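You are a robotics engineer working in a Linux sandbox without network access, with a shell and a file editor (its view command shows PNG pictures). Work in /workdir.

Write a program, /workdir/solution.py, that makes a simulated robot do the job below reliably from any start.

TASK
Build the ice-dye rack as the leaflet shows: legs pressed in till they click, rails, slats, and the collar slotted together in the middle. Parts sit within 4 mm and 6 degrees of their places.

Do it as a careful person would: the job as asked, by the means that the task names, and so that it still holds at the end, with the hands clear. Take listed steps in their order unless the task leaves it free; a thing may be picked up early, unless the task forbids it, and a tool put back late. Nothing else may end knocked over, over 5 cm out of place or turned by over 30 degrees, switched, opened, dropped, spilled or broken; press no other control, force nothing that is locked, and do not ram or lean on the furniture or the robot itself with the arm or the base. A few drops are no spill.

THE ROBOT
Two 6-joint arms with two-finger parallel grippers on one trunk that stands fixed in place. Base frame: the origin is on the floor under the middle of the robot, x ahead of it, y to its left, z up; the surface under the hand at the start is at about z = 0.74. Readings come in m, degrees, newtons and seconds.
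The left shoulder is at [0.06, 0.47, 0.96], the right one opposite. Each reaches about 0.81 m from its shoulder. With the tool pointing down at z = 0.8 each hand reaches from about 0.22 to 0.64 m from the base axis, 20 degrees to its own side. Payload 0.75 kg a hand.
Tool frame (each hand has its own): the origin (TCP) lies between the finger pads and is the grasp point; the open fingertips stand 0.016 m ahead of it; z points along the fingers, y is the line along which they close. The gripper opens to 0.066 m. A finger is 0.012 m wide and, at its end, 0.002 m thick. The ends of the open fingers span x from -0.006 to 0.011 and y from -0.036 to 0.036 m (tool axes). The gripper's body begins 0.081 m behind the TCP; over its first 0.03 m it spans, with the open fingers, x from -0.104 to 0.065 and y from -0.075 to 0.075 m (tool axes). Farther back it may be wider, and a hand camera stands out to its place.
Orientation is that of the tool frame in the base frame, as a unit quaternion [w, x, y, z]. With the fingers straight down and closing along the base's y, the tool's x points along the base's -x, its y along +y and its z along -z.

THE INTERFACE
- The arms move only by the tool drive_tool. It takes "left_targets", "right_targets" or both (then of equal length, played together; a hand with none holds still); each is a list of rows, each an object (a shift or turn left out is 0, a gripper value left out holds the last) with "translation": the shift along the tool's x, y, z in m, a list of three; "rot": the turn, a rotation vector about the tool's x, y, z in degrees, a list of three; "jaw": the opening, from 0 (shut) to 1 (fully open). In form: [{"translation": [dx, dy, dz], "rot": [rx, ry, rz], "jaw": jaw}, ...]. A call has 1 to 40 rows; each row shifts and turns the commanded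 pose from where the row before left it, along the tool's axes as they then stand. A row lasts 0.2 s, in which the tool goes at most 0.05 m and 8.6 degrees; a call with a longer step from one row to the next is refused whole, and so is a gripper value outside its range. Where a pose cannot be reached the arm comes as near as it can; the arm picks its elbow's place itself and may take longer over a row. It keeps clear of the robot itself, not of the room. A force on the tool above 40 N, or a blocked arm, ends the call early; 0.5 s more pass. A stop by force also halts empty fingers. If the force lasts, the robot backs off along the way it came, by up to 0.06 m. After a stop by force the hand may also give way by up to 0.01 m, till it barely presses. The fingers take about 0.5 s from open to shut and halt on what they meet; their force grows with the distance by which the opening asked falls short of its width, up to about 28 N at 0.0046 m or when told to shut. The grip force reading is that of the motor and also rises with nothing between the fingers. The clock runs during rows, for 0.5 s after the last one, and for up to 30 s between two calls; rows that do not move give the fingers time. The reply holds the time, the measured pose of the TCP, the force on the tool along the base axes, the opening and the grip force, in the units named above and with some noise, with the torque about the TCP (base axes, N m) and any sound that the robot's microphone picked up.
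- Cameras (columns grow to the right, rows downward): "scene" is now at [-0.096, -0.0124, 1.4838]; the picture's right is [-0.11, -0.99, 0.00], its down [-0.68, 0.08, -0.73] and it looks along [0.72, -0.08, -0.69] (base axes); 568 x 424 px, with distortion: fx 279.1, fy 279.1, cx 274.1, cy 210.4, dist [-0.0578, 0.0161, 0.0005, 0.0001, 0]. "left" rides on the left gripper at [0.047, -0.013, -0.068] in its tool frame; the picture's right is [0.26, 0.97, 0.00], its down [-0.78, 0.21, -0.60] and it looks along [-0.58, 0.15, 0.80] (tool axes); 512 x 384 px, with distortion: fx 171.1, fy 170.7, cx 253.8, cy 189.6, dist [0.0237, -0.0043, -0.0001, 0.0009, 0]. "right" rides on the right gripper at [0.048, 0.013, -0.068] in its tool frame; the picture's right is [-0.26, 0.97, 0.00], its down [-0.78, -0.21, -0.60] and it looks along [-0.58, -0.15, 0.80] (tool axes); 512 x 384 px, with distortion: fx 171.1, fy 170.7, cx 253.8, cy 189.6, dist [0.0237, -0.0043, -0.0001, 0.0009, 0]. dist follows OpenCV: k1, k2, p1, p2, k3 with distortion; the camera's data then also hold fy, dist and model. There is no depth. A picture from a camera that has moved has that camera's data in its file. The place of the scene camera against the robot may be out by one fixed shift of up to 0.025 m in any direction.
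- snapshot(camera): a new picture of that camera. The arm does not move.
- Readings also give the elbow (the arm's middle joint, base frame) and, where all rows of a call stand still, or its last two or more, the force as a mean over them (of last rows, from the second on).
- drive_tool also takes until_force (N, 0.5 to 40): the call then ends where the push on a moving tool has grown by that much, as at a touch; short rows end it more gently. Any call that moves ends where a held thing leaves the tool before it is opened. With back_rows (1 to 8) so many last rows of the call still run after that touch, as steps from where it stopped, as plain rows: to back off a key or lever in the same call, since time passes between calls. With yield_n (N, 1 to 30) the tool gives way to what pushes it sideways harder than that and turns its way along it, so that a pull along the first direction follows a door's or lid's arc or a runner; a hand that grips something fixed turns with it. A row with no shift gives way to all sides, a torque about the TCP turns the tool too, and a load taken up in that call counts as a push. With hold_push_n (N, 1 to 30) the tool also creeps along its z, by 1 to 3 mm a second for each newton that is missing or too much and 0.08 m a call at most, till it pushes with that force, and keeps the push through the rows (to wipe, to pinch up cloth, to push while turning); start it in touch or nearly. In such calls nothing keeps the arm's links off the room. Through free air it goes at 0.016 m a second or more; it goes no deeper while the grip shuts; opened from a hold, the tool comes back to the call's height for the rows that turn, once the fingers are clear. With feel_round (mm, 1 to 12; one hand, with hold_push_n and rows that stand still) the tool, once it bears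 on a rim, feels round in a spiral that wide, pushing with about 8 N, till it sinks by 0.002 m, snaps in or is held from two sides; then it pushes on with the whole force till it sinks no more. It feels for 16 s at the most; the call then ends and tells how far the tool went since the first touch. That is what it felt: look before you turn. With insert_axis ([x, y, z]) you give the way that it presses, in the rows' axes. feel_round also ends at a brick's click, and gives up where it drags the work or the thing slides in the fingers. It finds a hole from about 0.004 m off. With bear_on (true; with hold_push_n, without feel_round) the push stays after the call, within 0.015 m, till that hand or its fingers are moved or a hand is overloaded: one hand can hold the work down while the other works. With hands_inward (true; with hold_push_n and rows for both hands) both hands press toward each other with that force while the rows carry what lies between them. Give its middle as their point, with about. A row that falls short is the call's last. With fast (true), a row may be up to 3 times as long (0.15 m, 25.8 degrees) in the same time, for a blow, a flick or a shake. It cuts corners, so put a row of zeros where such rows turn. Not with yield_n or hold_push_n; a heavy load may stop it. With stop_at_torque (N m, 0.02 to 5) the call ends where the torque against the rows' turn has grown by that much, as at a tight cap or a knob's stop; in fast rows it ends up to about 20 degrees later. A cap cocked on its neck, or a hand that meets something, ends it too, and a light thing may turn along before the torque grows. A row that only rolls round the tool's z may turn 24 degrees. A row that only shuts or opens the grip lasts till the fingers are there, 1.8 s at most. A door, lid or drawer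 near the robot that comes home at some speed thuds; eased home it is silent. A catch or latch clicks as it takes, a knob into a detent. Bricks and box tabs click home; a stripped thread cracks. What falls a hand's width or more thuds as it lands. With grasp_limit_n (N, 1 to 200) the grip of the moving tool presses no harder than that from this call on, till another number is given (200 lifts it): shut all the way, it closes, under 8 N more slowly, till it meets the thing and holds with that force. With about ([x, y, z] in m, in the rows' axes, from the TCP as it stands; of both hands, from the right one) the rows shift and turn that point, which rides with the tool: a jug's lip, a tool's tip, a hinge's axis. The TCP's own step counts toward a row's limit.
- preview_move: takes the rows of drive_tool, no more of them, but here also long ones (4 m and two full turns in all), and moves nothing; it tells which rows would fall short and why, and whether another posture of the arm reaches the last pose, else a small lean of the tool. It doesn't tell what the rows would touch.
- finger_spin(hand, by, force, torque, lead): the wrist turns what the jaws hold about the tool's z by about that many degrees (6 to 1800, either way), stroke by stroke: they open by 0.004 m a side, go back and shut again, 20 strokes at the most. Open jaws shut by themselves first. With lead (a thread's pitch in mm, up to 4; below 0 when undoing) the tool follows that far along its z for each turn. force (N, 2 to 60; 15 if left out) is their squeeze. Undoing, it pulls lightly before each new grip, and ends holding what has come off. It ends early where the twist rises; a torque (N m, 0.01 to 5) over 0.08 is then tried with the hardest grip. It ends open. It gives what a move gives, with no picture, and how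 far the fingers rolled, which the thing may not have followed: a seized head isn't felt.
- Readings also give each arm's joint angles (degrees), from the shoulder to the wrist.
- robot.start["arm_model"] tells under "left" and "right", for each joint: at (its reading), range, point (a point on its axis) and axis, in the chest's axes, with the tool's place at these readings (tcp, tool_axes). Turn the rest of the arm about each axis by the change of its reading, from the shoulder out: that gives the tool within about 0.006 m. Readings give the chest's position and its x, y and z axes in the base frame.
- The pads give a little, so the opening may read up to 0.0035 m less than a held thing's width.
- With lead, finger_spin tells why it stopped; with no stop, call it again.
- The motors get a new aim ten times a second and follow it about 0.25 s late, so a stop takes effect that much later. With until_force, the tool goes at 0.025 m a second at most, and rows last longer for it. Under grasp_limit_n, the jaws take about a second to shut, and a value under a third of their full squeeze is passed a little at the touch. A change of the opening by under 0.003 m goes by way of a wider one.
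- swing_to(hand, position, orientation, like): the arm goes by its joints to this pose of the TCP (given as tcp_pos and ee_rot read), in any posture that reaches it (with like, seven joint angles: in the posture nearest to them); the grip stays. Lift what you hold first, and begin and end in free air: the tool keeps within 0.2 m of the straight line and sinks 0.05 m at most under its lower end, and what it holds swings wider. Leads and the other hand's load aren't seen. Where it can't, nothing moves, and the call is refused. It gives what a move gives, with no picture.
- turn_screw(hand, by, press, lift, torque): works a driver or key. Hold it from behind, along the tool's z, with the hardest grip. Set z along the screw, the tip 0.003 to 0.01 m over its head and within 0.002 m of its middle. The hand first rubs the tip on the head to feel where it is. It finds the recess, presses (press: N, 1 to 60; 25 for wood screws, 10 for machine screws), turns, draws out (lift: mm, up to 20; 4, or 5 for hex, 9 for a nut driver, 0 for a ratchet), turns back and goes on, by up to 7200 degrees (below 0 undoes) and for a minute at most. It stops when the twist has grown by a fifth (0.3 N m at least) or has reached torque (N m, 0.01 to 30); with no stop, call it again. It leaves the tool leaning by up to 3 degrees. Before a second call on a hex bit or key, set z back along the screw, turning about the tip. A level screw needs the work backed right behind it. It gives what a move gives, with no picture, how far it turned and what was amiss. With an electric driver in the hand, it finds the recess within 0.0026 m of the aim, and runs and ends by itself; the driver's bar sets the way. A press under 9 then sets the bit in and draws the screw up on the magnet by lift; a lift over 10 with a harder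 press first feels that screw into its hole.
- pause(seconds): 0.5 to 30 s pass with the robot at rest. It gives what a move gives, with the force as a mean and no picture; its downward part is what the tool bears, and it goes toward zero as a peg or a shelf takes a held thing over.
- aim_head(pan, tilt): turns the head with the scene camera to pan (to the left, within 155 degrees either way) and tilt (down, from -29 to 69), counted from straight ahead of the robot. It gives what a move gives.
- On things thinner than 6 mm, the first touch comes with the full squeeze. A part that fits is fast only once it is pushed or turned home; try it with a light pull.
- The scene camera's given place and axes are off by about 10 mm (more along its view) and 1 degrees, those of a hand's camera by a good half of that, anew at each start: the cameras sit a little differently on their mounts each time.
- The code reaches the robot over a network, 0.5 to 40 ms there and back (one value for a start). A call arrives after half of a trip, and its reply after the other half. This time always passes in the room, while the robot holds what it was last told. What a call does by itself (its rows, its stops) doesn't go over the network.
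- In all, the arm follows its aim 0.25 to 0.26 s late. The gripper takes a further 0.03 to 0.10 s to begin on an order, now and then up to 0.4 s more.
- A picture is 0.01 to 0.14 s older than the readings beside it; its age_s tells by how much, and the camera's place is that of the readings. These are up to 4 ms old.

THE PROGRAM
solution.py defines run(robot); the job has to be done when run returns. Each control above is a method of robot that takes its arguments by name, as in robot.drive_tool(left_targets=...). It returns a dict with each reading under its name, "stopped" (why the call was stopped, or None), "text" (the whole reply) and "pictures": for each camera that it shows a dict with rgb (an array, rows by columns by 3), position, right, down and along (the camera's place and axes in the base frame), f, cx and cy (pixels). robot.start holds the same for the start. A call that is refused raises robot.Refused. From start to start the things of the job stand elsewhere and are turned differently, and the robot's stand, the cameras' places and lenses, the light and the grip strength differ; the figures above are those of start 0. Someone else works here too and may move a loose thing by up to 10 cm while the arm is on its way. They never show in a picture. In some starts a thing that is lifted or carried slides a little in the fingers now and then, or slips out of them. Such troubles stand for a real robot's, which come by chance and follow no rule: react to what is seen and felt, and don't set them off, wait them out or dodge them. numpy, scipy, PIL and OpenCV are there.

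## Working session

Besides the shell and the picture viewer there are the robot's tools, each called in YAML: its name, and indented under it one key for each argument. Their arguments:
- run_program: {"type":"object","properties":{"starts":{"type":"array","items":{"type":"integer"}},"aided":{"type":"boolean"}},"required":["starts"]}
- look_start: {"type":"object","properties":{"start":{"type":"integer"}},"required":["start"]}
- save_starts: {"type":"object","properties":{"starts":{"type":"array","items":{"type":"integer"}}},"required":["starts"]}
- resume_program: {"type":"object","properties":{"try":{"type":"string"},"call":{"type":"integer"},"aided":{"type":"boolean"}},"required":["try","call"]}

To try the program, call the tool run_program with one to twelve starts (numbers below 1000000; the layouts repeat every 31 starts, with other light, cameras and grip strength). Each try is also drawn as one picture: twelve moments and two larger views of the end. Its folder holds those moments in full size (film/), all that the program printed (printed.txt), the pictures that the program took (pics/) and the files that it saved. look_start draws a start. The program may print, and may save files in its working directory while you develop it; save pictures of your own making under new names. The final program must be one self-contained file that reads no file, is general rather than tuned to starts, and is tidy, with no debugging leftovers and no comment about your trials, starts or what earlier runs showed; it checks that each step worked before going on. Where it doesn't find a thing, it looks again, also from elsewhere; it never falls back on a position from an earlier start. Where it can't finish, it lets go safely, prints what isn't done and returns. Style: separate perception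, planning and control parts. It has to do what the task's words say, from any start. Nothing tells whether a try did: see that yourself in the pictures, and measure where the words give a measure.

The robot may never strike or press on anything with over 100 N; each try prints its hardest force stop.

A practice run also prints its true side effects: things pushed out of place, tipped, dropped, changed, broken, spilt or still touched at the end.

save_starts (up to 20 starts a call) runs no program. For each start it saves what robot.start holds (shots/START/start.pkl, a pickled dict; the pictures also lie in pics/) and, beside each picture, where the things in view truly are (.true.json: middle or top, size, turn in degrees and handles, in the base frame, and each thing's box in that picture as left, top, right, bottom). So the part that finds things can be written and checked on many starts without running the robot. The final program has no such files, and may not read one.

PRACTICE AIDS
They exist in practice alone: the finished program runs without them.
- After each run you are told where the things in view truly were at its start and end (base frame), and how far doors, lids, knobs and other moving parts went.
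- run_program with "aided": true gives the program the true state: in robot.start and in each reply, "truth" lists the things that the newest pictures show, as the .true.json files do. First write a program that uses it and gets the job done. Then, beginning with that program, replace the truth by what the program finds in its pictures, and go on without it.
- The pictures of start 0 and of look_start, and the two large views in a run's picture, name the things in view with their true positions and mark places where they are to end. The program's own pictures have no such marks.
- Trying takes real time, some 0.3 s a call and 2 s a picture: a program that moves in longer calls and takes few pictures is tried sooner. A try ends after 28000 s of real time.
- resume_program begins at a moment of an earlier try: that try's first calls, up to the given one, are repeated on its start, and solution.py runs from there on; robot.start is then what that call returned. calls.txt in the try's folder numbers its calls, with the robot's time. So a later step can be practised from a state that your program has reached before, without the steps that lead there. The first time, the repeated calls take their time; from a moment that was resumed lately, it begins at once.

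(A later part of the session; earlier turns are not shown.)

```bash
cd /workdir; cat src/f_sight.py
```

```text
# ======================================================================================
# Perception, part 3: matching the models to a picture, and finding parts afresh
# ======================================================================================
QUARTER_X, QUARTER_Y = rot(EX * math.pi / 2), rot(EY * math.pi / 2)
RESTING = {
    'leg': [np.eye(3), QUARTER_Y, QUARTER_Y.T],
    'slat': [np.eye(3)],
    'rail': [np.eye(3), QUARTER_X, QUARTER_X.T, QUARTER_X @ QUARTER_X],
    'long wall': [np.eye(3), QUARTER_X, QUARTER_X.T, QUARTER_X @ QUARTER_X],
    'short wall': [np.eye(3), QUARTER_X, QUARTER_X.T, QUARTER_X @ QUARTER_X],
    'pan': [np.eye(3)],
    'board': [np.eye(3)]}
PASS_MARK = {'green': 0.6, 'blue': 0.62, 'orange': 0.62, 'white': 0.55, 'dark': 0.58, 'plain': 0.5, 'grey': 0.4}
CLEAR_MARK = {'green': 0.72, 'blue': 0.77, 'orange': 0.74, 'white': 0.85, 'dark': 0.7, 'plain': 0.68, 'grey': 0.6}
FIND_MARK = {'green': (0.7, 0.5), 'blue': (0.7, 0.5), 'orange': (0.68, 0.5), 'white': (0.88, 0.88), 'dark': (0.7, 0.65),
             'plain': (0.58, 0.4), 'grey': (0.45, 0.3)}


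class Match:
    """A shape fitted to a picture's edges, starting from the pose T with covariance S.

    A passable or good fit can refine what is expected; only a clear one can overturn it.
    """

    def __init__(self, view, shape, T, S, blockers=(), covered=True):
        self.picture, self.camera, self.inward = view.picture, view.camera, view.inward
        self.shape, self.cover = shape, view.cover if covered else None
        self.blockers = view.in_front(shape, T, blockers)
        self.pose, self.score, self.surprise = T, 0.0, 0.0
        self.clear = self.good = self.passable = False
        edges = self._edges(T)
        self.seen, self.size = edges.rim.sum() / max(edges.possible, 1), edges.weight.clip(0, 1)[edges.rim].sum()
        if self.size < 12:
            return
        root, total = square_root(S), np.zeros(6)
        motion = image_motion(view.picture, view.camera, apply(view.inward @ T, edges.local), T[:3, 3])
        blur = math.sqrt(np.mean((np.einsum('ni,nij->nj', edges.normal, motion) @ root) ** 2) * 6)
        if blur > 1.6:
            total = best_overlay([edges], [motion], root, view.rng)
            edges = None
        for reach in (4, 3, 2, 2):
            self.pose = nudged(T, total)
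            edges = edges or self._edges(self.pose)
            if edges.count < 10:
                return
            step, moved = self._refine(edges, reach if blur > 0.8 else 2, root, total)
            total, self.edges, edges = total + step, edges, None
            if moved < 0.35:
                break
        self.pose = nudged(T, total)
        self.surprise = norm(np.linalg.lstsq(root, total, rcond=1e-4)[0])
        self.clear = self.score > CLEAR_MARK[shape.colour] and self.balance > 0.5 and self.surprise < 5.5
        self.good = self.score > PASS_MARK[shape.colour] and self.balance > 0.3
        fair = self.score > 0.75 * PASS_MARK[shape.colour] and self.balance > 0.2 and self.surprise < 3.5
        mirrors_its_ground = shape.colour == 'dark' and self.score > 0.3 and self.surprise < 2
        self.passable = self.good or fair or mirrors_its_ground

    def _edges(self, T):
        return Edges(self.picture, self.shape, self.inward @ T, self.blockers, self.cover)

    def _refine(self, edges, reach, root, total):
        """Robust least squares for a nudge and a swelling of the outline; returns the nudge and its size in pixels."""
        offsets, quality = edges.search(reach)
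        arms = edges.local @ self.pose[:3, :3].T
        pull = edges.gradient(apply(self.inward @ self.pose, edges.local)) @ self.camera[:3, :3].T
        J = np.c_[pull, cross(arms, pull), edges.rim]
        prior = np.zeros((7, 7))
        prior[:6, :6], prior[6, 6] = root @ root.T, 0.2 ** 2
        start, step = np.r_[total, 0], np.zeros(7)
        trust = edges.weight * quality / 0.5 ** 2 / max(1.0, edges.weight.sum() / 150)
        for width in (reach * 0.8, reach * 0.5, 0.8, 0.6):
            weight = trust / (1 + ((offsets - J @ step) / width) ** 2) ** 2
            information = J.T @ (J * weight[:, None])
            step = np.linalg.solve(np.eye(7) + prior @ information, prior @ (J.T @ (weight * offsets)) - start)
        rest = offsets - J @ step
        gradient = J.T @ (weight * rest) + information[:, 6] * step[6]
        share = information[:6, 6] / (information[6, 6] + 1 / prior[6, 6])
        self.information = information[:6, :6] - np.outer(share, information[6, :6])
        self.pull = gradient[:6] - share * gradient[6]
        hits = (np.abs(rest) < 0.9) * ramp(quality, 0.1, 0.35)
        worth = edges.weight.clip(0, 1) * np.where(edges.rim, 1, 0.3)
        self.score = float(hits @ worth / (worth.sum() + 3))
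        ways = edges.normal[edges.rim] * np.sqrt(worth[edges.rim])[:, None]
        met, every = ways.T @ (ways * hits[edges.rim, None]) + 2 * np.eye(2), ways.T @ ways + 2 * np.eye(2)
        self.balance = float(np.linalg.eigvals(np.linalg.solve(every, met)).real.min())
        return step[:6], float(np.abs(J[:, :6] @ step[:6]).max())


class View:
    """One picture, taken by the camera called name, at work on the belief."""

    def __init__(self, belief, name, data):
        self.belief, self.name, self.picture = belief, name, Picture(data)
        self.rng = np.random.default_rng(int(self.picture.rgb[::40, ::40].sum()))
        self.matches = {}
        self._aim()
        if name in HANDS:
            belief.age(name)
            self._fit_fingers()
        self._mask_robot()

    def _located(self):
        return self.belief.camera(self.name, self.picture.given)

    def _aim(self):
        self.camera = self._located()[0]
        self.inward = inv(self.camera)

    def _expect(self, thing):
        T, J = self.belief.relative(self.belief.locate(thing), self._located())
        return T, J @ self.belief.P @ J.T

    def _fuse(self, thing, T, information, pull, floor):
        """Takes in a measured pose of thing; floor is the covariance that no picture gets below."""
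        turn = both(self.camera[:3, :3]).T
        soften = np.linalg.inv(np.eye(6) + information @ floor)

        def predict():
            camera = self._located()
            placed, J = self.belief.relative(self.belief.locate(thing), camera)
            return inv(camera[0]) @ placed, both(camera[0][:3, :3]).T @ J

        self.belief.fuse(predict, self.inward @ T, turn @ soften @ information @ turn.T, turn @ soften @ pull)
        self._aim()

    def _accept(self, thing, match):
        reach = norm(match.pose[:3, 3] - self.camera[:3, 3])
        floor = spread(2.0, 0.3) if match.shape.colour == 'grey' else spread(0.12 + 0.8 * reach, 0.1)
        self._fuse(thing, match.pose, match.information, match.pull, floor)

    def _fit_fingers(self):
        """The open fingers' outline tells how the camera sits on the hand. It has more contrast than their inner edges."""
        def contrast(match):
            edges = match.edges.subset(match.edges.rim)
            outside, inside = (sample(self.picture.level, edges.uv + side * edges.normal) for side in (2, -2))
            return np.average((outside - inside).clip(0, 1.2), weights=edges.weight + 1e-6) * (match.score > 0.7)

        T, S = self._expect(self.name)
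        doubt, shape = math.sqrt(np.trace(S[:3, :3])), make_fingers(round(self.belief.gap[self.name] / MM, 1))
        if self.belief.gap[self.name] > 0.025 and doubt > 0.25 * MM:
            first, best = doubt > 3 * MM, None
            for widen in (1, 2, 2, 0.4, 0.4, 0.1, 0.4, 0.1) if first else (1,):
                match = Match(self, shape, best.pose if best and widen < 1 else T, S * widen, covered=False)
                best = max(filter(None, (best, match.good and match)), key=contrast, default=None)
            if best and best.score > (0.8 if first else 0.7):
                self._accept(self.name, best)

    def _mask_robot(self):
        """cover masks what the robot may hide; busy adds the other hand's fingers, which hide things only behind them."""
        belief, picture = self.belief, self.picture
        cover, busy = np.zeros((2, picture.height, picture.width), np.uint8)
        cube = np.array(list(itertools.product((-1, 1), repeat=3)))
        self.hands = []
        for hand in HANDS:
            tool, gap = belief.pose(hand), round(belief.gap[hand] / MM)
            if hand == self.name:
                for hull in make_fingers(gap).hulls:
                    picture.paint(cover, apply(self.inward @ tool, hull))
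                continue
            self.hands.append((make_gripper(gap), tool))
            blur = min(0.02, 1.5 * math.sqrt(np.trace(self._expect(hand)[1][:3, :3]) / 3))
            for hull in make_gripper(gap).hulls:
                picture.paint(busy, apply(self.inward, (apply(tool, hull)[:, None] + cube * blur).reshape(-1, 3)))
            joints = belief.arms[hand].chain(belief.q[hand] + belief.error(hand)[Arm.OFFSETS])[2]
            for a, b in ((joints[1] - EZ * 0.12, joints[1]), joints[1:3], joints[2:4]):
                picture.paint(cover, apply(self.inward, np.vstack([a + cube * (0.035 + blur), b + cube * (0.035 + blur)])))
        self.cover = cv2.dilate(cover, np.ones((7, 7), np.uint8)) > 0
        self.busy = self.cover | (busy > 0)

    def in_front(self, shape, T, others):
        """Those of the others, in the camera's frame, that may hide a part of the shape at T."""
        eye, near = self.camera[:3, 3], []
        reach = norm(T[:3, 3] - eye)
        for other, placed in others:
            along = np.clip((placed[:3, 3] - eye) @ (T[:3, 3] - eye) / reach ** 2, 0, 1)
            if norm(eye + along * (T[:3, 3] - eye) - placed[:3, 3]) < other.radius + shape.radius:
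                near.append((other, self.inward @ placed))
        return near

    def _blockers(self, part):
        belief = self.belief
        return self.hands + [(p.shape, belief.pose(p)) for p in belief.parts
                             if p is not part and p is not belief.board and not p.lost]

    def _near(self, part):
        point = apply(self.inward, self.belief.pose(part)[:3, 3])
        return self.name == 'scene' or (norm(point) < 0.32 + part.shape.radius and point[2] > -part.shape.radius)

    def align(self):
        """While a hand's camera is still far off, lays all known parts onto the picture together."""
        belief = self.belief
        parts = [p for p in belief.parts[1:] if not p.lost and p.parent not in HANDS and self._near(p)]
        for _ in range(2):
            T, S = self._expect(belief.pan)
            sets = [(Edges(self.picture, p.shape, self.inward @ belief.pose(p), cover=self.busy), belief.pose(p)) for p in parts]
            sets = [(edges, placed) for edges, placed in sets if edges.rim.sum() > 12]
            if not sets:
                return
            motions = [image_motion(self.picture, self.camera, apply(self.inward @ placed, edges.local), T[:3, 3])
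                       for edges, placed in sets]
            if np.median((np.concatenate(motions) @ square_root(S)).std(2)) * math.sqrt(6) < 4:
                return
            found = nudged(T, best_overlay([edges for edges, _ in sets], motions, square_root(S), self.rng, 5000))
            self._fuse(belief.pan, found, np.linalg.inv(0.12 * S + spread(1, 0.3)), np.zeros(6), np.zeros((6, 6)))

    def track(self, parts):
        """Refits known parts. One that should show but doesn't is looked for close by, and else counts as lost."""
        belief = self.belief
        for part in parts:
            in_own_shade = part.parent == self.name and part.kind == 'slat'
            if not part.sightings or in_own_shade or not self._near(part):
                continue
            T, S = self._expect(part)
            match = Match(self, part.shape, T, S, self._blockers(part))
            if match.size < 12:
                continue
            in_plain_view = match.seen > (0.25 if part.parent in HANDS else 0.4)
            weak = part.seat and match.score < CLEAR_MARK[part.shape.colour] + 0.08
            if in_plain_view and not belief.is_fast(part) and (weak or not match.good or match.surprise > 5.5):
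                moved = belief.wander(part)
                wider = Match(self, part.shape, T, S + moved, self._blockers(part))
                if wider.clear and wider.score > match.score + (-0.05 if match.surprise > 5.5 else 0.08 * match.passable):
                    belief.loosen(part, moved)
                    match = wider
            self.matches[part] = match
            loose = part.parent is None and part.seat is None and len(RESTING[part.kind]) > 1
            if loose and self.name != 'scene' and match.seen > 0.6 and match.score < 0.82:
                other = self._other_posture(part, match)
                if other:
                    self._adopt(part, other)
                    continue
            close = self.name != 'scene' and norm(T[:3, 3] - self.camera[:3, 3]) < 0.2 + part.shape.radius
            if match.good or (match.passable and close and not part.lost):
                self._accept(part, match)
                part.lost = False
                part.sightings += int(match.seen > 0.4)
            elif match.seen > 0.45 and belief.can_vanish(part) and (close or match.score < 0.3):
                part.lost = True
        belief.drop_doubles()

    def detect(self, kind):
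        """Looks for the lost parts of a kind anywhere in the picture."""
        belief, tried = self.belief, []
        while any(part.lost for part in belief.of_kind(kind)):
            best, (evidence, free) = None, self._evidence(kind)
            for centre, yaw in self._seeds(kind, evidence, free, tried):
                tried.append(centre)
                matches = [self._try(kind, T) for T in self._postures(kind, centre, yaw)]
                best = max((m for m in matches if self._credible(m, evidence * free) and self._on_table(kind, m.pose[:3, 3])),
                           key=lambda m: m.rank, default=None)
                if best:
                    break
            if best is None:
                return
            lost = [part for part in belief.of_kind(kind) if part.lost]
            self._adopt(min(lost, key=lambda p: 0.15 if p.local is None else norm(belief.pose(p)[:3, 3] - best.pose[:3, 3])), best)

    def _adopt(self, part, match):
        """Starts a part afresh from a find; only its resting height and level count as known beforehand."""
        if part is self.belief.pan and part.local is not None and match.pose[:3, 0] @ part.local[:3, 0] < 0:
            match.start, match.pose = (T @ flat_pose(0, 0, 0, math.pi) for T in (match.start, match.pose))
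        upright_leg = part.kind == 'leg' and match.start[2, 2] > 0.9
        self.belief.put(part, match.start, match.doubt + spread(np.array([150, 150, 0]), EZ * 20 * (not upright_leg)))
        self._accept(part, match)
        part.lost, part.sightings, part.seat, self.matches[part] = False, 1, None, match

    def _other_posture(self, part, tracked):
        """A fresh fit of the part, resting on any side, if that is clearly better than the tracked fit."""
        T = self.belief.pose(part)
        long_axis = T[:3, 0] if part.kind != 'leg' else T[:3, 2] if abs(T[2, 2]) < 0.7 else T[:3, 3] - self.camera[:3, 3]
        postures = self._postures(part.kind, T[:3, 3], math.atan2(long_axis[1], long_axis[0]))
        matches = [self._try(part.kind, other, part) for other in postures]
        best = max((m for m in matches if m.clear and m.seen > 0.6 and not self._sunk(m)), key=lambda m: m.rank, default=None)
        if best and best.rank > self._rank(tracked) + 0.04:
            return best

    def _sunk(self, match):
        """Whether a fit puts a part deeper into the board or the table than the camera's own doubt explains."""
        board, J = self.belief.board, self._located()[1]
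        on_board = not board.lost and (np.abs(apply(inv(self.belief.pose(board)), match.pose[:3, 3])) < board.shape.half - 0.01)[:2].all()
        floor = (BOARD_TOP if on_board else TABLE) - 5 * MM - 2 * math.sqrt(J[2] @ self.belief.P @ J[2])
        return self.name in HANDS and match.shape is not board.shape and apply(match.pose, match.shape.corners)[:, 2].min() < floor

    def _rank(self, match):
        """A fit's score, with favour for upright postures where the picture is coarse or shows the part edge-on."""
        eye = inv(match.pose)[:3, :] @ self.camera[:, 3]
        coarse, edge_on = norm(eye) / self.picture.focal[0] / MM, ramp(abs(unit(eye)[1]), 0.35, 0.15)
        favour = (0.02 + 0.04 * coarse) * (match.pose[2, 2] > 0.9) - (0.03 + 0.25 * edge_on) * (match.pose[2, 2] < -0.9)
        return match.score + favour + 0.1 * math.log(min(match.size + 1, 60))

    def _try(self, kind, T, part=None):
        heading = rot(EZ * yaw_of(T))
        if kind in ('board', 'pan'):
            doubt = spread(np.array([10, 10, 0.3]), np.array([0.03, 0.03, 2.5]))
        elif kind == 'leg' and T[2, 2] > 0.9:
            doubt = spread(np.array([7, 7, 5]), np.array([0.7, 0.7, 0.1]))
        elif kind == 'leg':
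            doubt = spread(np.array([4, 7, 8]), np.array([12, 5, 0.1]), T[:3, :3])
        else:
            doubt = spread(np.array([10, 7, 5]), np.array([4, 2.5, 4]), heading)
        J = lever(T[:3, 3] - self.camera[:3, 3]) @ self._located()[1]
        match = Match(self, SHAPES[kind], T, doubt + J @ self.belief.P @ J.T, self._blockers(part))
        match.start, match.doubt, match.rank = T, doubt, self._rank(match)
        return match

    def _credible(self, match, evidence):
        """Whether a new find is clear, has the right colour inside, and leaves room for what is known already."""
        score, balance = np.array(FIND_MARK[match.shape.colour]) - 0.05 * min(3, self.belief.vain_searches)
        if not match.good or match.seen < 0.6 or match.score < score or match.balance < balance or self._sunk(match):
            return False
        edges = match.edges
        inside = sample(evidence, (edges.uv - 1.4 * edges.normal)[edges.rim]).mean()
        if match.shape.colour == 'dark':
            axis = apply(self.inward @ match.pose, np.linspace(-0.026, 0.016, 9)[:, None] * EZ)
            inside = min(inside - 0.05, sample(evidence, self.picture.project(axis)).mean() + 0.05)
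        return (match.shape.colour == 'plain' or inside > 0.55) and not any(
            coincide(p.shape, match.pose, self.belief.pose(p)) for p in self.belief.parts if not p.lost and p.shape is match.shape)

    def _on_table(self, kind, points):
        """Whether points lie where a part of that kind can be: on the table, and not behind the leaflet."""
        if self.belief.board.lost:
            return np.ones(np.shape(points)[:-1], bool)
        x, y, _ = np.moveaxis(apply(inv(self.belief.pose(self.belief.board)), points), -1, 0)
        if kind == 'pan':
            return (np.abs(x) < 0.12) & (np.abs(y) < 0.3)
        return (x > -0.196) & (x < np.where(np.abs(y) < 0.21, 0.205, 0.3)) & (y > -0.58) & (y < 0.53)

    def _postures(self, kind, centre, yaw):
        """The ways in which a part may rest where the line of sight through centre meets its support."""
        eye, belief = self.camera[:3, 3], self.belief
        supports = [BOARD_TOP if kind in ('board', 'pan') else BOARD_TOP - 2 * MM]
        for part in belief.parts:
            if part.seat is not None and not part.lost and part.kind in ('rail', 'slat', 'long wall'):
                top = belief.pose(part)[2, 3] + part.shape.half[2]
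                spot = eye + (centre - eye) * (top + 0.01 - eye[2]) / (centre[2] - eye[2])
                if norm(spot[:2] - belief.pose(belief.pan)[:2, 3]) < 0.15 and min(abs(top - z) for z in supports) > 0.01:
                    supports.append(top)
        for support, R in itertools.product(supports, RESTING[kind]):
            height = support + np.abs(R[2]) @ SHAPES[kind].half * (kind != 'board')
            yield pose(eye + (centre - eye) * (height - eye[2]) / (centre[2] - eye[2]), rot(EZ * yaw) @ R)

    def _board_level(self):
        """The board's brightness, or that of the whole picture if little of the board shows."""
        picture, board = self.picture, self.belief.board
        mask = np.zeros(self.busy.shape, np.uint8)
        if not board.lost:
            picture.paint(mask, apply(self.inward @ self.belief.pose(board), board.shape.hulls[0]))
        levels = picture.level[(mask > 0) & (picture.neutral > 0.5) & ~self.busy]
        return np.median(levels if len(levels) > 1000 else picture.level[~self.cover])

    def _evidence(self, kind):
        """For each pixel, how much it looks like a part of that kind, and whether it is still unaccounted for."""
        picture, belief, colour = self.picture, self.belief, SHAPES[kind].colour
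        taken = self.busy.astype(np.uint8)
        size = 2 * round(picture.focal[0] * 0.016 / max(0.06, self.camera[2, 3] - BOARD_TOP)) + 3
        if colour in picture.maps:
            evidence = picture.maps[colour]
        elif colour == 'plain':
            evidence = ramp(picture.level - self._board_level(), 0.02, 0.2) * picture.neutral
        elif colour == 'dark':
            hat = cv2.morphologyEx(picture.level, cv2.MORPH_BLACKHAT, np.ones((size, size), np.uint8))
            evidence = ramp(hat, 0.25, 0.6) * ramp(self._board_level() - picture.level, 0.45, 0.8)
            evidence *= 1 - np.max([picture.maps[tint] for tint in ('blue', 'green', 'orange')], 0)
        else:
            hat = cv2.morphologyEx(picture.level, cv2.MORPH_TOPHAT, np.ones((size, size), np.uint8))
            ground = cv2.medianBlur((picture.level * 45).clip(0, 255).astype(np.uint8), min(4 * size + 1, 99)) / 45
            evidence = ramp(np.minimum(hat, picture.level - ground), 0.04, 0.18) * picture.neutral
        for part in belief.parts:
            if not part.lost and (part.kind == kind or (part.kind, kind) == ('pan', 'slat')):
                for hull in part.shape.hulls[:-1] if part is belief.pan else part.shape.hulls:
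                    picture.paint(taken, apply(self.inward @ belief.pose(part), hull))
        return evidence.astype(np.float32), cv2.dilate(taken, np.ones((3, 3), np.uint8)) == 0

    def _seeds(self, kind, evidence, free, tried):
        """Places and headings at which a view from above shows a bar of the part's size, best first."""
        large = kind in ('board', 'pan')
        cell, level = (0.005 if large else 0.003), (BOARD_TOP if kind == 'board' else BOARD_TOP + 0.013)
        xs, ys = np.arange(0.15, 0.85, cell), np.arange(-0.75, 0.75, cell)
        grid = np.stack(np.broadcast_arrays(xs[None], ys[:, None], level), -1)
        points = apply(self.inward, grid)
        uv = self.picture.project(points)
        valid = self.picture.inside(uv) & (points[..., 2] > 0.03) & (sample(free.astype(np.float32), uv) > 0.5)
        if self.name != 'scene':
            valid &= np.linalg.norm(points, axis=2) < (0.6 if large else 0.42)
        top, valid = sample(evidence, uv) * valid, valid.astype(np.float32)
        best, heading = np.zeros(top.shape, np.float32), np.zeros(top.shape)
        for yaw in np.arange(-12, 13, 3) * DEG if kind == 'board' else np.arange(0, 180, 15 if kind == 'leg' else 5) * DEG:
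            kernels = bar_kernels(kind, round(yaw, 4), cell)
            inner, outer = (cv2.filter2D(top, -1, k, borderType=cv2.BORDER_CONSTANT) for k in kernels)
            if large:
                shown = [cv2.filter2D(valid, -1, k, borderType=cv2.BORDER_CONSTANT) for k in kernels]
                response = (inner / (shown[0] + 1e-3) - outer / (shown[1] + 1e-3)) * shown[0] * (np.minimum(*shown) > 0.4)
            else:
                step = np.round(np.array([math.sin(yaw), math.cos(yaw)]) * 2 * SHAPES[kind].half.max() / cell).astype(int)
                runs_on = np.maximum(np.roll(inner, step, (0, 1)), np.roll(inner, -step, (0, 1)))
                response = inner - 0.7 * outer - 0.4 * runs_on * (kind == 'leg')
            heading[response > best] = yaw
            best = np.maximum(best, response)
        best *= self._on_table(kind, grid)
        for centre in tried:
            best[np.linalg.norm(grid - centre, axis=2) < 0.012] = 0
        for _ in range(9):
            index = np.unravel_index(best.argmax(), best.shape)
            if best[index] < (0.03 if large else 0.16):
                return
            yield grid[index], heading[index]
            offset = (grid - grid[index]) @ rot(EZ * heading[index])
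            best[(np.abs(offset[..., 0]) < 0.6 * SHAPES[kind].half.max()) & (np.abs(offset[..., 1]) < 0.016)] = 0


@functools.lru_cache(maxsize=None)
def bar_kernels(kind, yaw, cell):
    """Averaging kernels for the inside of a part seen from above and for a band around it."""
    length, width, band = {'board': (170, 410, 20), 'pan': (135, 100, 15), 'leg': (26, 8, 10), 'slat': (90, 6, 10)}.get(
        kind, (SHAPES[kind].half[0] / MM, 12, 0))
    steps = np.arange(-1.0, 1.001, 1 / math.ceil(math.hypot(length + 20, width + 20) * MM / cell))
    x, y = np.meshgrid(*[steps * (len(steps) // 2) * cell / MM] * 2)
    along, across = np.abs(x * math.cos(yaw) + y * math.sin(yaw)), np.abs(y * math.cos(yaw) - x * math.sin(yaw))
    outside = np.maximum(along - length, across - width)
    inner = ramp(outside, 1.5, -1.5) * (outside > -max(20, 2 * band))
    outer = (outside > 3) & (along < length + max(band, 12) + 3) & (across < width + band + 3 * (band > 0))
    return [(k / k.sum()).astype(np.float32) for k in (inner, outer)]


class Eyes:
    """Takes pictures and works them into the belief."""

    def __init__(self, robot, belief):
        self.robot, self.belief = robot, belief

    def shoot(self, camera):
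        return self.robot.snapshot(camera=camera)['pictures'][camera]

    def study(self, camera, data, parts, search=()):
        view = View(self.belief, camera, data)
        if camera in HANDS:
            view.align()
        view.track(parts)
        for kind in search:
            view.detect(kind)
        return view

    def sweep(self, camera, search=()):
        """Refits all that is known, and looks for parts of the kinds named."""
        return self.study(camera, self.shoot(camera), self.belief.parts, search)

    def look(self, hand, *first):
        """A close look: the parts named, then the pan and the nearest others."""
        belief, here = self.belief, self.belief.pose(hand)[:3, 3]
        others = [p for p in belief.things() if not p.lost and p not in first and p is not belief.pan]
        others.sort(key=lambda p: p.shape.clearance(apply(inv(belief.pose(p)), [here]))[0])
        return self.study(hand, self.shoot(hand), list(first) + [belief.pan] * (belief.pan not in first) + others[:5])
```

```bash
cd /workdir; cat src/e_belief.py src/z_debug.py
```

```text
# ======================================================================================
# Perception, part 2: one Kalman filter over the cameras, the arms and the parts
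# ======================================================================================
class Part:
    """A thing on the table. Its pose is kept relative to its parent: None (the room), a hand, or the pan.

    A lost part didn't show where it was expected; it stays an obstacle there until it is found or forgotten.
    One without sightings can't be tracked, only found afresh.
    """

    def __init__(self, kind, rows):
        self.kind, self.shape, self.rows = kind, SHAPES[kind], rows
        self.parent = self.local = None
        self.lost = True
        self.sightings = 0
        self.seat = None


class Belief:
    """The estimated errors of the scene camera and both arms, the parts' poses, and their joint covariance."""

    def __init__(self, start):
        self.arms = {hand: Arm(start, hand) for hand in HANDS}
        self.rows = {'scene': slice(0, 6), 'left': slice(6, 36), 'right': slice(36, 66)}
        self.errors = np.zeros(66)
        kinds = [kind for kind, count in COUNTS.items() for _ in range(count + SPARES.get(kind, 0))]
        self.parts = [Part(kind, slice(66 + 6 * i, 72 + 6 * i)) for i, kind in enumerate(kinds)]
        self.board, self.pan = self.parts[:2]
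        doubt = np.r_[np.full(3, 15 * MM), np.full(3, 1.0 * DEG), Arm.DOUBT, Arm.DOUBT, np.zeros(6 * len(kinds))]
        self.P = np.diag(doubt ** 2)
        self.q, self.gap, self.seen_at = {}, {}, {}
        self.vain_searches = 0
        self.read(start)

    def read(self, reading):
        for hand in HANDS:
            self.q[hand] = self.arms[hand].inverse(read_pose(reading, hand))
            self.gap[hand] = max(0.0, reading[hand + '_finger_gap'])
        self._cache = {}

    def error(self, hand):
        return self.errors[self.rows[hand]]

    def pose(self, thing):
        return self.locate(thing)[0]

    def locate(self, thing):
        """The pose of a hand or a part, and the Jacobian from the filter's state to its nudge."""
        if thing not in self._cache:
            T, J = np.eye(4), np.zeros((6, len(self.P)))
            if thing in HANDS:
                T, J[:, self.rows[thing]] = self.arms[thing].true_pose(self.q[thing], self.error(thing))
            elif thing is not None:
                T, J = self._child(thing.parent, thing.local, thing.rows)
            self._cache[thing] = T, J
        return self._cache[thing]

    def _child(self, parent, local, rows):
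        base, J = self.locate(parent)
        T = base @ local
        J = lever(T[:3, 3] - base[:3, 3]) @ J
        J[:, rows] += both(base[:3, :3])
        return T, J

    def camera(self, name, given):
        if name == 'scene':
            return self._child(None, nudged(given, self.errors[self.rows[name]]), self.rows[name])
        end = self.rows[name].stop
        return self._child(name, nudged(self.arms[name].mount, self.error(name)[Arm.MOUNT]), slice(end - 6, end))

    def relative(self, located, origin):
        """The pose of one located thing and the Jacobian of its nudge as seen from another."""
        (T, J), (base, J_base) = located, origin
        return T, J - lever(T[:3, 3] - base[:3, 3]) @ J_base

    def doubt(self, thing, origin):
        """The covariance of thing's pose relative to origin, in the room's axes."""
        J = self.relative(self.locate(thing), self.locate(origin))[1]
        return J @ self.P @ J.T

    def loosen(self, part, covariance):
        """Adds doubt, given in the room's axes, to a part's pose."""
        turn = both(self.pose(part.parent)[:3, :3])
        self.P[part.rows, part.rows] += turn.T @ covariance @ turn

    def wander(self, part):
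        """How far a part may have been jogged, or have slid in the fingers."""
        T = self.pose(part)
        if part.parent in HANDS:
            tool = self.pose(part.parent)
            arm = lever(T[:3, 3] - tool[:3, 3])
            return arm @ spread(np.array([5, 0.2, 5]), np.array([0.6, 7, 0.4]), tool[:3, :3]) @ arm.T
        if part is self.pan:
            return spread(np.array([8, 8, 0.1]), np.array([0.02, 0.02, 3]))
        if part.kind == 'leg':
            return spread(6, np.array([5, 5, 0.1]), T[:3, :3])
        if part.parent is None and apply(T, part.shape.corners)[:, 2].min() < BOARD_TOP + 0.012:
            return spread(np.array([7, 7, 1.5]), np.array([1.2, 1.2, 4]))
        return spread(np.array([8, 5, 3]), np.array([4, 2.5, 4]), T[:3, :3])

    def age(self, hand):
        """The arm's local error is only as well known as the posture is near that of the last picture."""
        keep = math.exp(-norm(self.q[hand] - self.seen_at.get(hand, self.q[hand])) / (30 * DEG))
        self.seen_at[hand] = self.q[hand]
        rows = np.arange(len(self.P))[self.rows[hand]][Arm.SLACK]
        self.errors[rows] *= keep
        self.P[rows] *= keep
        self.P[:, rows] *= keep
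        self.P[rows, rows] += (1 - keep ** 2 + 0.04) * Arm.DOUBT[Arm.SLACK] ** 2
        self._cache = {}

    def put(self, part, T, covariance, parent=None):
        """Starts a part afresh at a pose in its parent's frame."""
        part.parent, part.local = parent, T
        self.P[part.rows] = self.P[:, part.rows] = 0
        self.P[part.rows, part.rows] = covariance
        self._cache = {}

    def forget(self, part):
        self.put(part, None, np.zeros((6, 6)))
        part.lost, part.seat, part.sightings = True, None, 0

    def mislay(self, part):
        """The part isn't where it was taken to be. It has to be found afresh, first near that place."""
        x, y, _ = self.pose(part)[:3, 3]
        self.put(part, flat_pose(x, y, BOARD_TOP, 0), spread(20, 5))
        part.lost, part.seat, part.sightings = True, None, 0

    def drop_doubles(self):
        """Where two entries have come to mean the same part, forgets the less trusted one."""
        for part in sorted(self.loose(), key=lambda part: part.sightings):
            if any(other is not part and not other.lost and coincide(part.shape, self.pose(part), self.pose(other))
                   for other in self.of_kind(part.kind)):
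                self.forget(part)

    def attach(self, part, parent):
        """From now on the part rides with parent."""
        origin = self.locate(parent)
        T, J = self.relative(self.locate(part), origin)
        F = np.eye(len(self.P))
        F[part.rows] = both(origin[0][:3, :3]).T @ J
        self.P = F @ self.P @ F.T
        part.parent, part.local = parent, inv(origin[0]) @ T
        self._cache = {}

    def shift(self, part, T):
        """Moves a part's estimate to T and leaves its covariance."""
        part.local = inv(self.pose(part.parent)) @ T
        self._cache = {}

    def fuse(self, predict, measured, information, pull=np.zeros(6)):
        """Iterated update by a measured pose. predict() gives the expected pose and its Jacobian."""
        total = np.zeros(len(self.P))
        for _ in range(3):
            expected, H = predict()
            cross_covariance = self.P @ H.T
            gain = cross_covariance @ np.linalg.inv(np.eye(6) + information @ H @ cross_covariance)
            step = gain @ (information @ (difference(measured, expected) + H @ total) + pull) - total
            total += step
            self._correct(step)
            if np.abs(step).max() < 0.003:
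                break
        self.P -= gain @ information @ cross_covariance.T
        self.P = (self.P + self.P.T) / 2

    def _correct(self, step):
        self.errors += step[:len(self.errors)]
        for part in self.parts:
            if part.local is not None:
                part.local = nudged(part.local, step[part.rows])
        self._cache = {}

    def pin(self, thing, origin, T, information):
        """Fuses the knowledge that thing lies at T in origin's frame; information is in origin's axes."""
        def predict():
            base = self.locate(origin)
            placed, J = self.relative(self.locate(thing), base)
            return inv(base[0]) @ placed, both(base[0][:3, :3]).T @ J

        self.fuse(predict, T, information)

    def of_kind(self, kind):
        return [part for part in self.parts if part.kind == kind]

    def loose(self, kind=None):
        """The parts that lie about, neither seated nor held."""
        return [part for part in self.parts[2:] if kind in (None, part.kind)
                and not part.lost and part.seat is None and part.parent not in HANDS]

    def things(self):
        """The pan and every part that may be in the way of a hand."""
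        return [part for part in self.parts[1:] if part.local is not None and part.parent not in HANDS]

    def held(self):
        return next((part for part in self.parts if part.parent in HANDS), None)

    def is_fast(self, part):
        return part is self.board or (part.kind == 'leg' and part.seat is not None)

    def can_vanish(self, part):
        """Whether a poor match may mean that the part has gone: not so with what is held, clicked in or built upon."""
        if part is self.pan:
            return not any(rail.seat and not rail.lost for rail in self.of_kind('rail'))
        return part.parent not in HANDS and not self.is_fast(part)

    def missing(self):
        """The kinds of which not all parts are known."""
        return [kind for kind, count in COUNTS.items() if sum(not part.lost for part in self.of_kind(kind)) < count]


# ---------------- debug layer (never part of the final program) ----------------
import pickle, time, os
np.set_printoptions(precision=1, suppress=True, linewidth=200)
KIND={'drip pan':'pan','notched rail':'rail','rack slat':'slat','rack leg':'leg','long collar wall':'long wall','short collar wall':'short wall'}
class Dbg:
    f=None; n=0; b=None; depth=0; truth=None; calls=[]; t=0
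def say(*a):
    if Dbg.f is None: Dbg.f=open('debug.txt','w',buffering=1)
    print('%6.1f %4.0f'%(Dbg.t,time.process_time()),' '*Dbg.depth,*a,file=Dbg.f)
def name(x):
    if isinstance(x,Part): return '%s%d'%(x.kind[:2],(x.rows.start-66)//6)
    if isinstance(x,Way):
        G=x.grasp.T; return '%s[site %s%s lean %.0f open %.0f c%.1f]'%(x.hand[0],G[:3,3]*1000,'' if x.grasp.start is G else ' askew',math.degrees(math.asin(np.clip(cross(x.grasp.approach,G[:3,2])@G[:3,1],-1,1))),x.opening,x.cost)
    if isinstance(x,Seat): return 'seat(%s %.0f %.0f)'%(x.kind,*(x.T[:2,3]*1000))
    if isinstance(x,Plan): return 'plan c%.1f %s %s%s -> %s %s'%(x.cost,name(x.part),name(x.pick),' HANDOVER' if x.taker else '',name(x.place),name(x.seat))
    if hasattr(x,"matches"): return ""
    if isinstance(x,np.ndarray): return str(x[:3,3]*1000) if x.shape==(4,4) else str(x*1000)
    if isinstance(x,(tuple,list)): return '('+' '.join(map(name,x))+')'
    if isinstance(x,float): return '%.4g'%x
    return '' if callable(x) else str(x)
def traced(cls,fn,quiet=False):
    if not hasattr(cls,fn): return
    orig=getattr(cls,fn)
    def wrapper(self,*a,**k):
        if not quiet: say('>',fn,*[name(x) for x in a])
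        Dbg.depth+=1
        try: r=orig(self,*a,**k)
        finally: Dbg.depth-=1
        if r is not None or quiet: say('<',fn,*([name(x) for x in a] if quiet else []),'=',name(r))
        return r
    setattr(cls,fn,wrapper)
for fn in 'survey search rethink inspect confirm reseat review move deliver put_down unclick finish'.split(): traced(Builder,fn)
for fn in 'recover take hand_over drag_pan lower release let_go ease_in rake'.split(): traced(Skills,fn)
traced(Planner,'pan_place',True)
_accept=Builder.accept
def accept(self,part,seat,match):
    own=difference(self.belief.pose(part),self.belief.pose(seat.base)@seat.T); R=self.belief.pose(seat.base)[:3,:3]
    sh,tn=self.planner.off_seat(part,seat); say('ACCEPT?',name(part),R.T@own[:3]*1000,'%.1f mm %.1f deg'%(sh*1000,tn/DEG)); _accept(self,part,seat,match)
Builder.accept=accept
def _wrap_fit(fn):
    orig=getattr(Skills,fn)
    def w(self,part,seat,approach):
        r=None
        try: r=orig(self,part,seat,approach); return r
        finally: say('DESCENDED',r,'h %.1f beside %.1f'%(approach.height()*1000,approach.beside()*1000),self.motion.sounds)
    setattr(Skills,fn,w)
_wrap_fit('fit'); _wrap_fit('stand')
_next=Builder.next_move
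def next_move(self):
    if Dbg.t>CAP: say('TIME CAP'); return False
    return _next(self)
Builder.next_move=next_move
CAP=1500
_bear=Motion.bear
def bear(self,hand,force,point):
    a=self.belief.pose(hand); _bear(self,hand,force,point); say('bear',force,'moved',difference(self.belief.pose(hand),a)[:3]*1000,'F',np.array(self.reply[hand+'_ft_force']))
Motion.bear=bear
_finish=Builder.finish
def finish(self):
    _finish(self); dump()
    for p in self.belief.parts:
        if p.seat: say('END',name(p),name(p.seat),(p.local-p.seat.T)[:3,3]*1000)
Builder.finish=finish
traced(Motion,'grip',True)
_init=Builder.__init__
def init(self,robot):
    _init(self,robot); Dbg.b=self; os.makedirs('looks',exist_ok=True)
    pickle.dump({k:v for k,v in robot.start.items()},open('looks/start.pkl','wb'))
Builder.__init__=init
def state(b):
    e,P,parts=b.errors.copy(),b.P.copy(),[dict(vars(p)) for p in b.parts]
    for d in parts:
        d.pop('shape'); d['parent']=b.parts.index(d['parent']) if isinstance(d['parent'],Part) else d['parent']
        d['seat']=d['seat'] and {k:v for k,v in vars(d['seat']).items() if k!='base'}
    return e,P.astype(np.float64),parts,dict(b.q),dict(b.gap),dict(b.seen_at)
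_shoot=Eyes.shoot
def shoot(self,camera):
    r=self.robot.snapshot(camera=camera); Dbg.truth=r.get('truth'); return r['pictures'][camera]
Eyes.shoot=shoot
_study=Eyes.study
def study(self,camera,data,parts,search=()):
    b=self.belief; Dbg.n+=1
    ok,png=cv2.imencode('.png',np.asarray(data['rgb'],np.uint8))
    pickle.dump((state(b),camera,dict(data,rgb=png),[b.parts.index(p) for p in parts],list(search),Dbg.truth),open('looks/%03d.pkl'%Dbg.n,'wb'))
    before={p:inv(b.pose(camera))@b.pose(p) for p in parts if p.local is not None and camera in HANDS}
    v=_study(self,camera,data,parts,search); out=[]
    for p,m in v.matches.items():
        txt='%s:%.2f/%.1f%s'%(name(p),m.score,m.seen,'' if m.good else ' LOST' if p.lost else ' bad')
        if p in before and p in parts[:2]:
            d=difference(inv(b.pose(camera))@b.pose(p),before[p]); txt+=' d%s %s'%(d[:3]*1000,d[3:]/DEG)
        out.append(txt)
    say('look',Dbg.n,camera,' '.join(out))
    return v
Eyes.study=study
_send=Motion.send
def send(self,rows):
    try: _send(self,rows)
    finally:
        rep=self.reply; Dbg.t=rep['t']
        Dbg.calls.append({k:v for k,v in rep.items() if k not in('truth','pictures','text')}|{'aim':dict(self.aim),'goal':dict(self.goal),'side':dict(self.side),'trim':dict(self.trim),'held':bool(self.belief.held()),'rows':{h:len(x) for h,x in rows.items()}})
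        if rep['stopped']: say('STOPPED',rep['stopped'])
        if any('out of reach' in k for k in rep): say('STOPPED',rep['text'][:200].replace('\n',' '),[v for k,v in rep.items() if 'out of reach' in k])
        if rep.get('heard'): say('SOUND',repr(rep['heard']))
Motion.send=send
_anchor=Motion.anchor
def anchor(self,hand):
    r=self.reply; was=self.steps[hand]>self.MOST_STEPS; d=(self.goal[hand]-self.belief.q[hand])/DEG; _anchor(self,hand)
    if self.reply is not r or was: say('ANCHOR',hand,'adrift' if was else d,'refused' if self.reply is r else 'moved %s'%(difference(read_pose(self.reply,hand),read_pose(r,hand))[:3]*1000))
Motion.anchor=anchor
_steer=Motion.steer
def steer(self,hand,T,*a,**k):
    r=_steer(self,hand,T,*a,**k); d=difference(self.belief.pose(hand),T)
    say('steer z%.1f err'%(T[2,3]*1000),d[:3]*1000,d[3:]/DEG,'F',np.array(self.reply[hand+'_ft_force'])); return r
Motion.steer=steer
def dump(): pickle.dump(Dbg.calls,open('calls.pkl','wb'))
```

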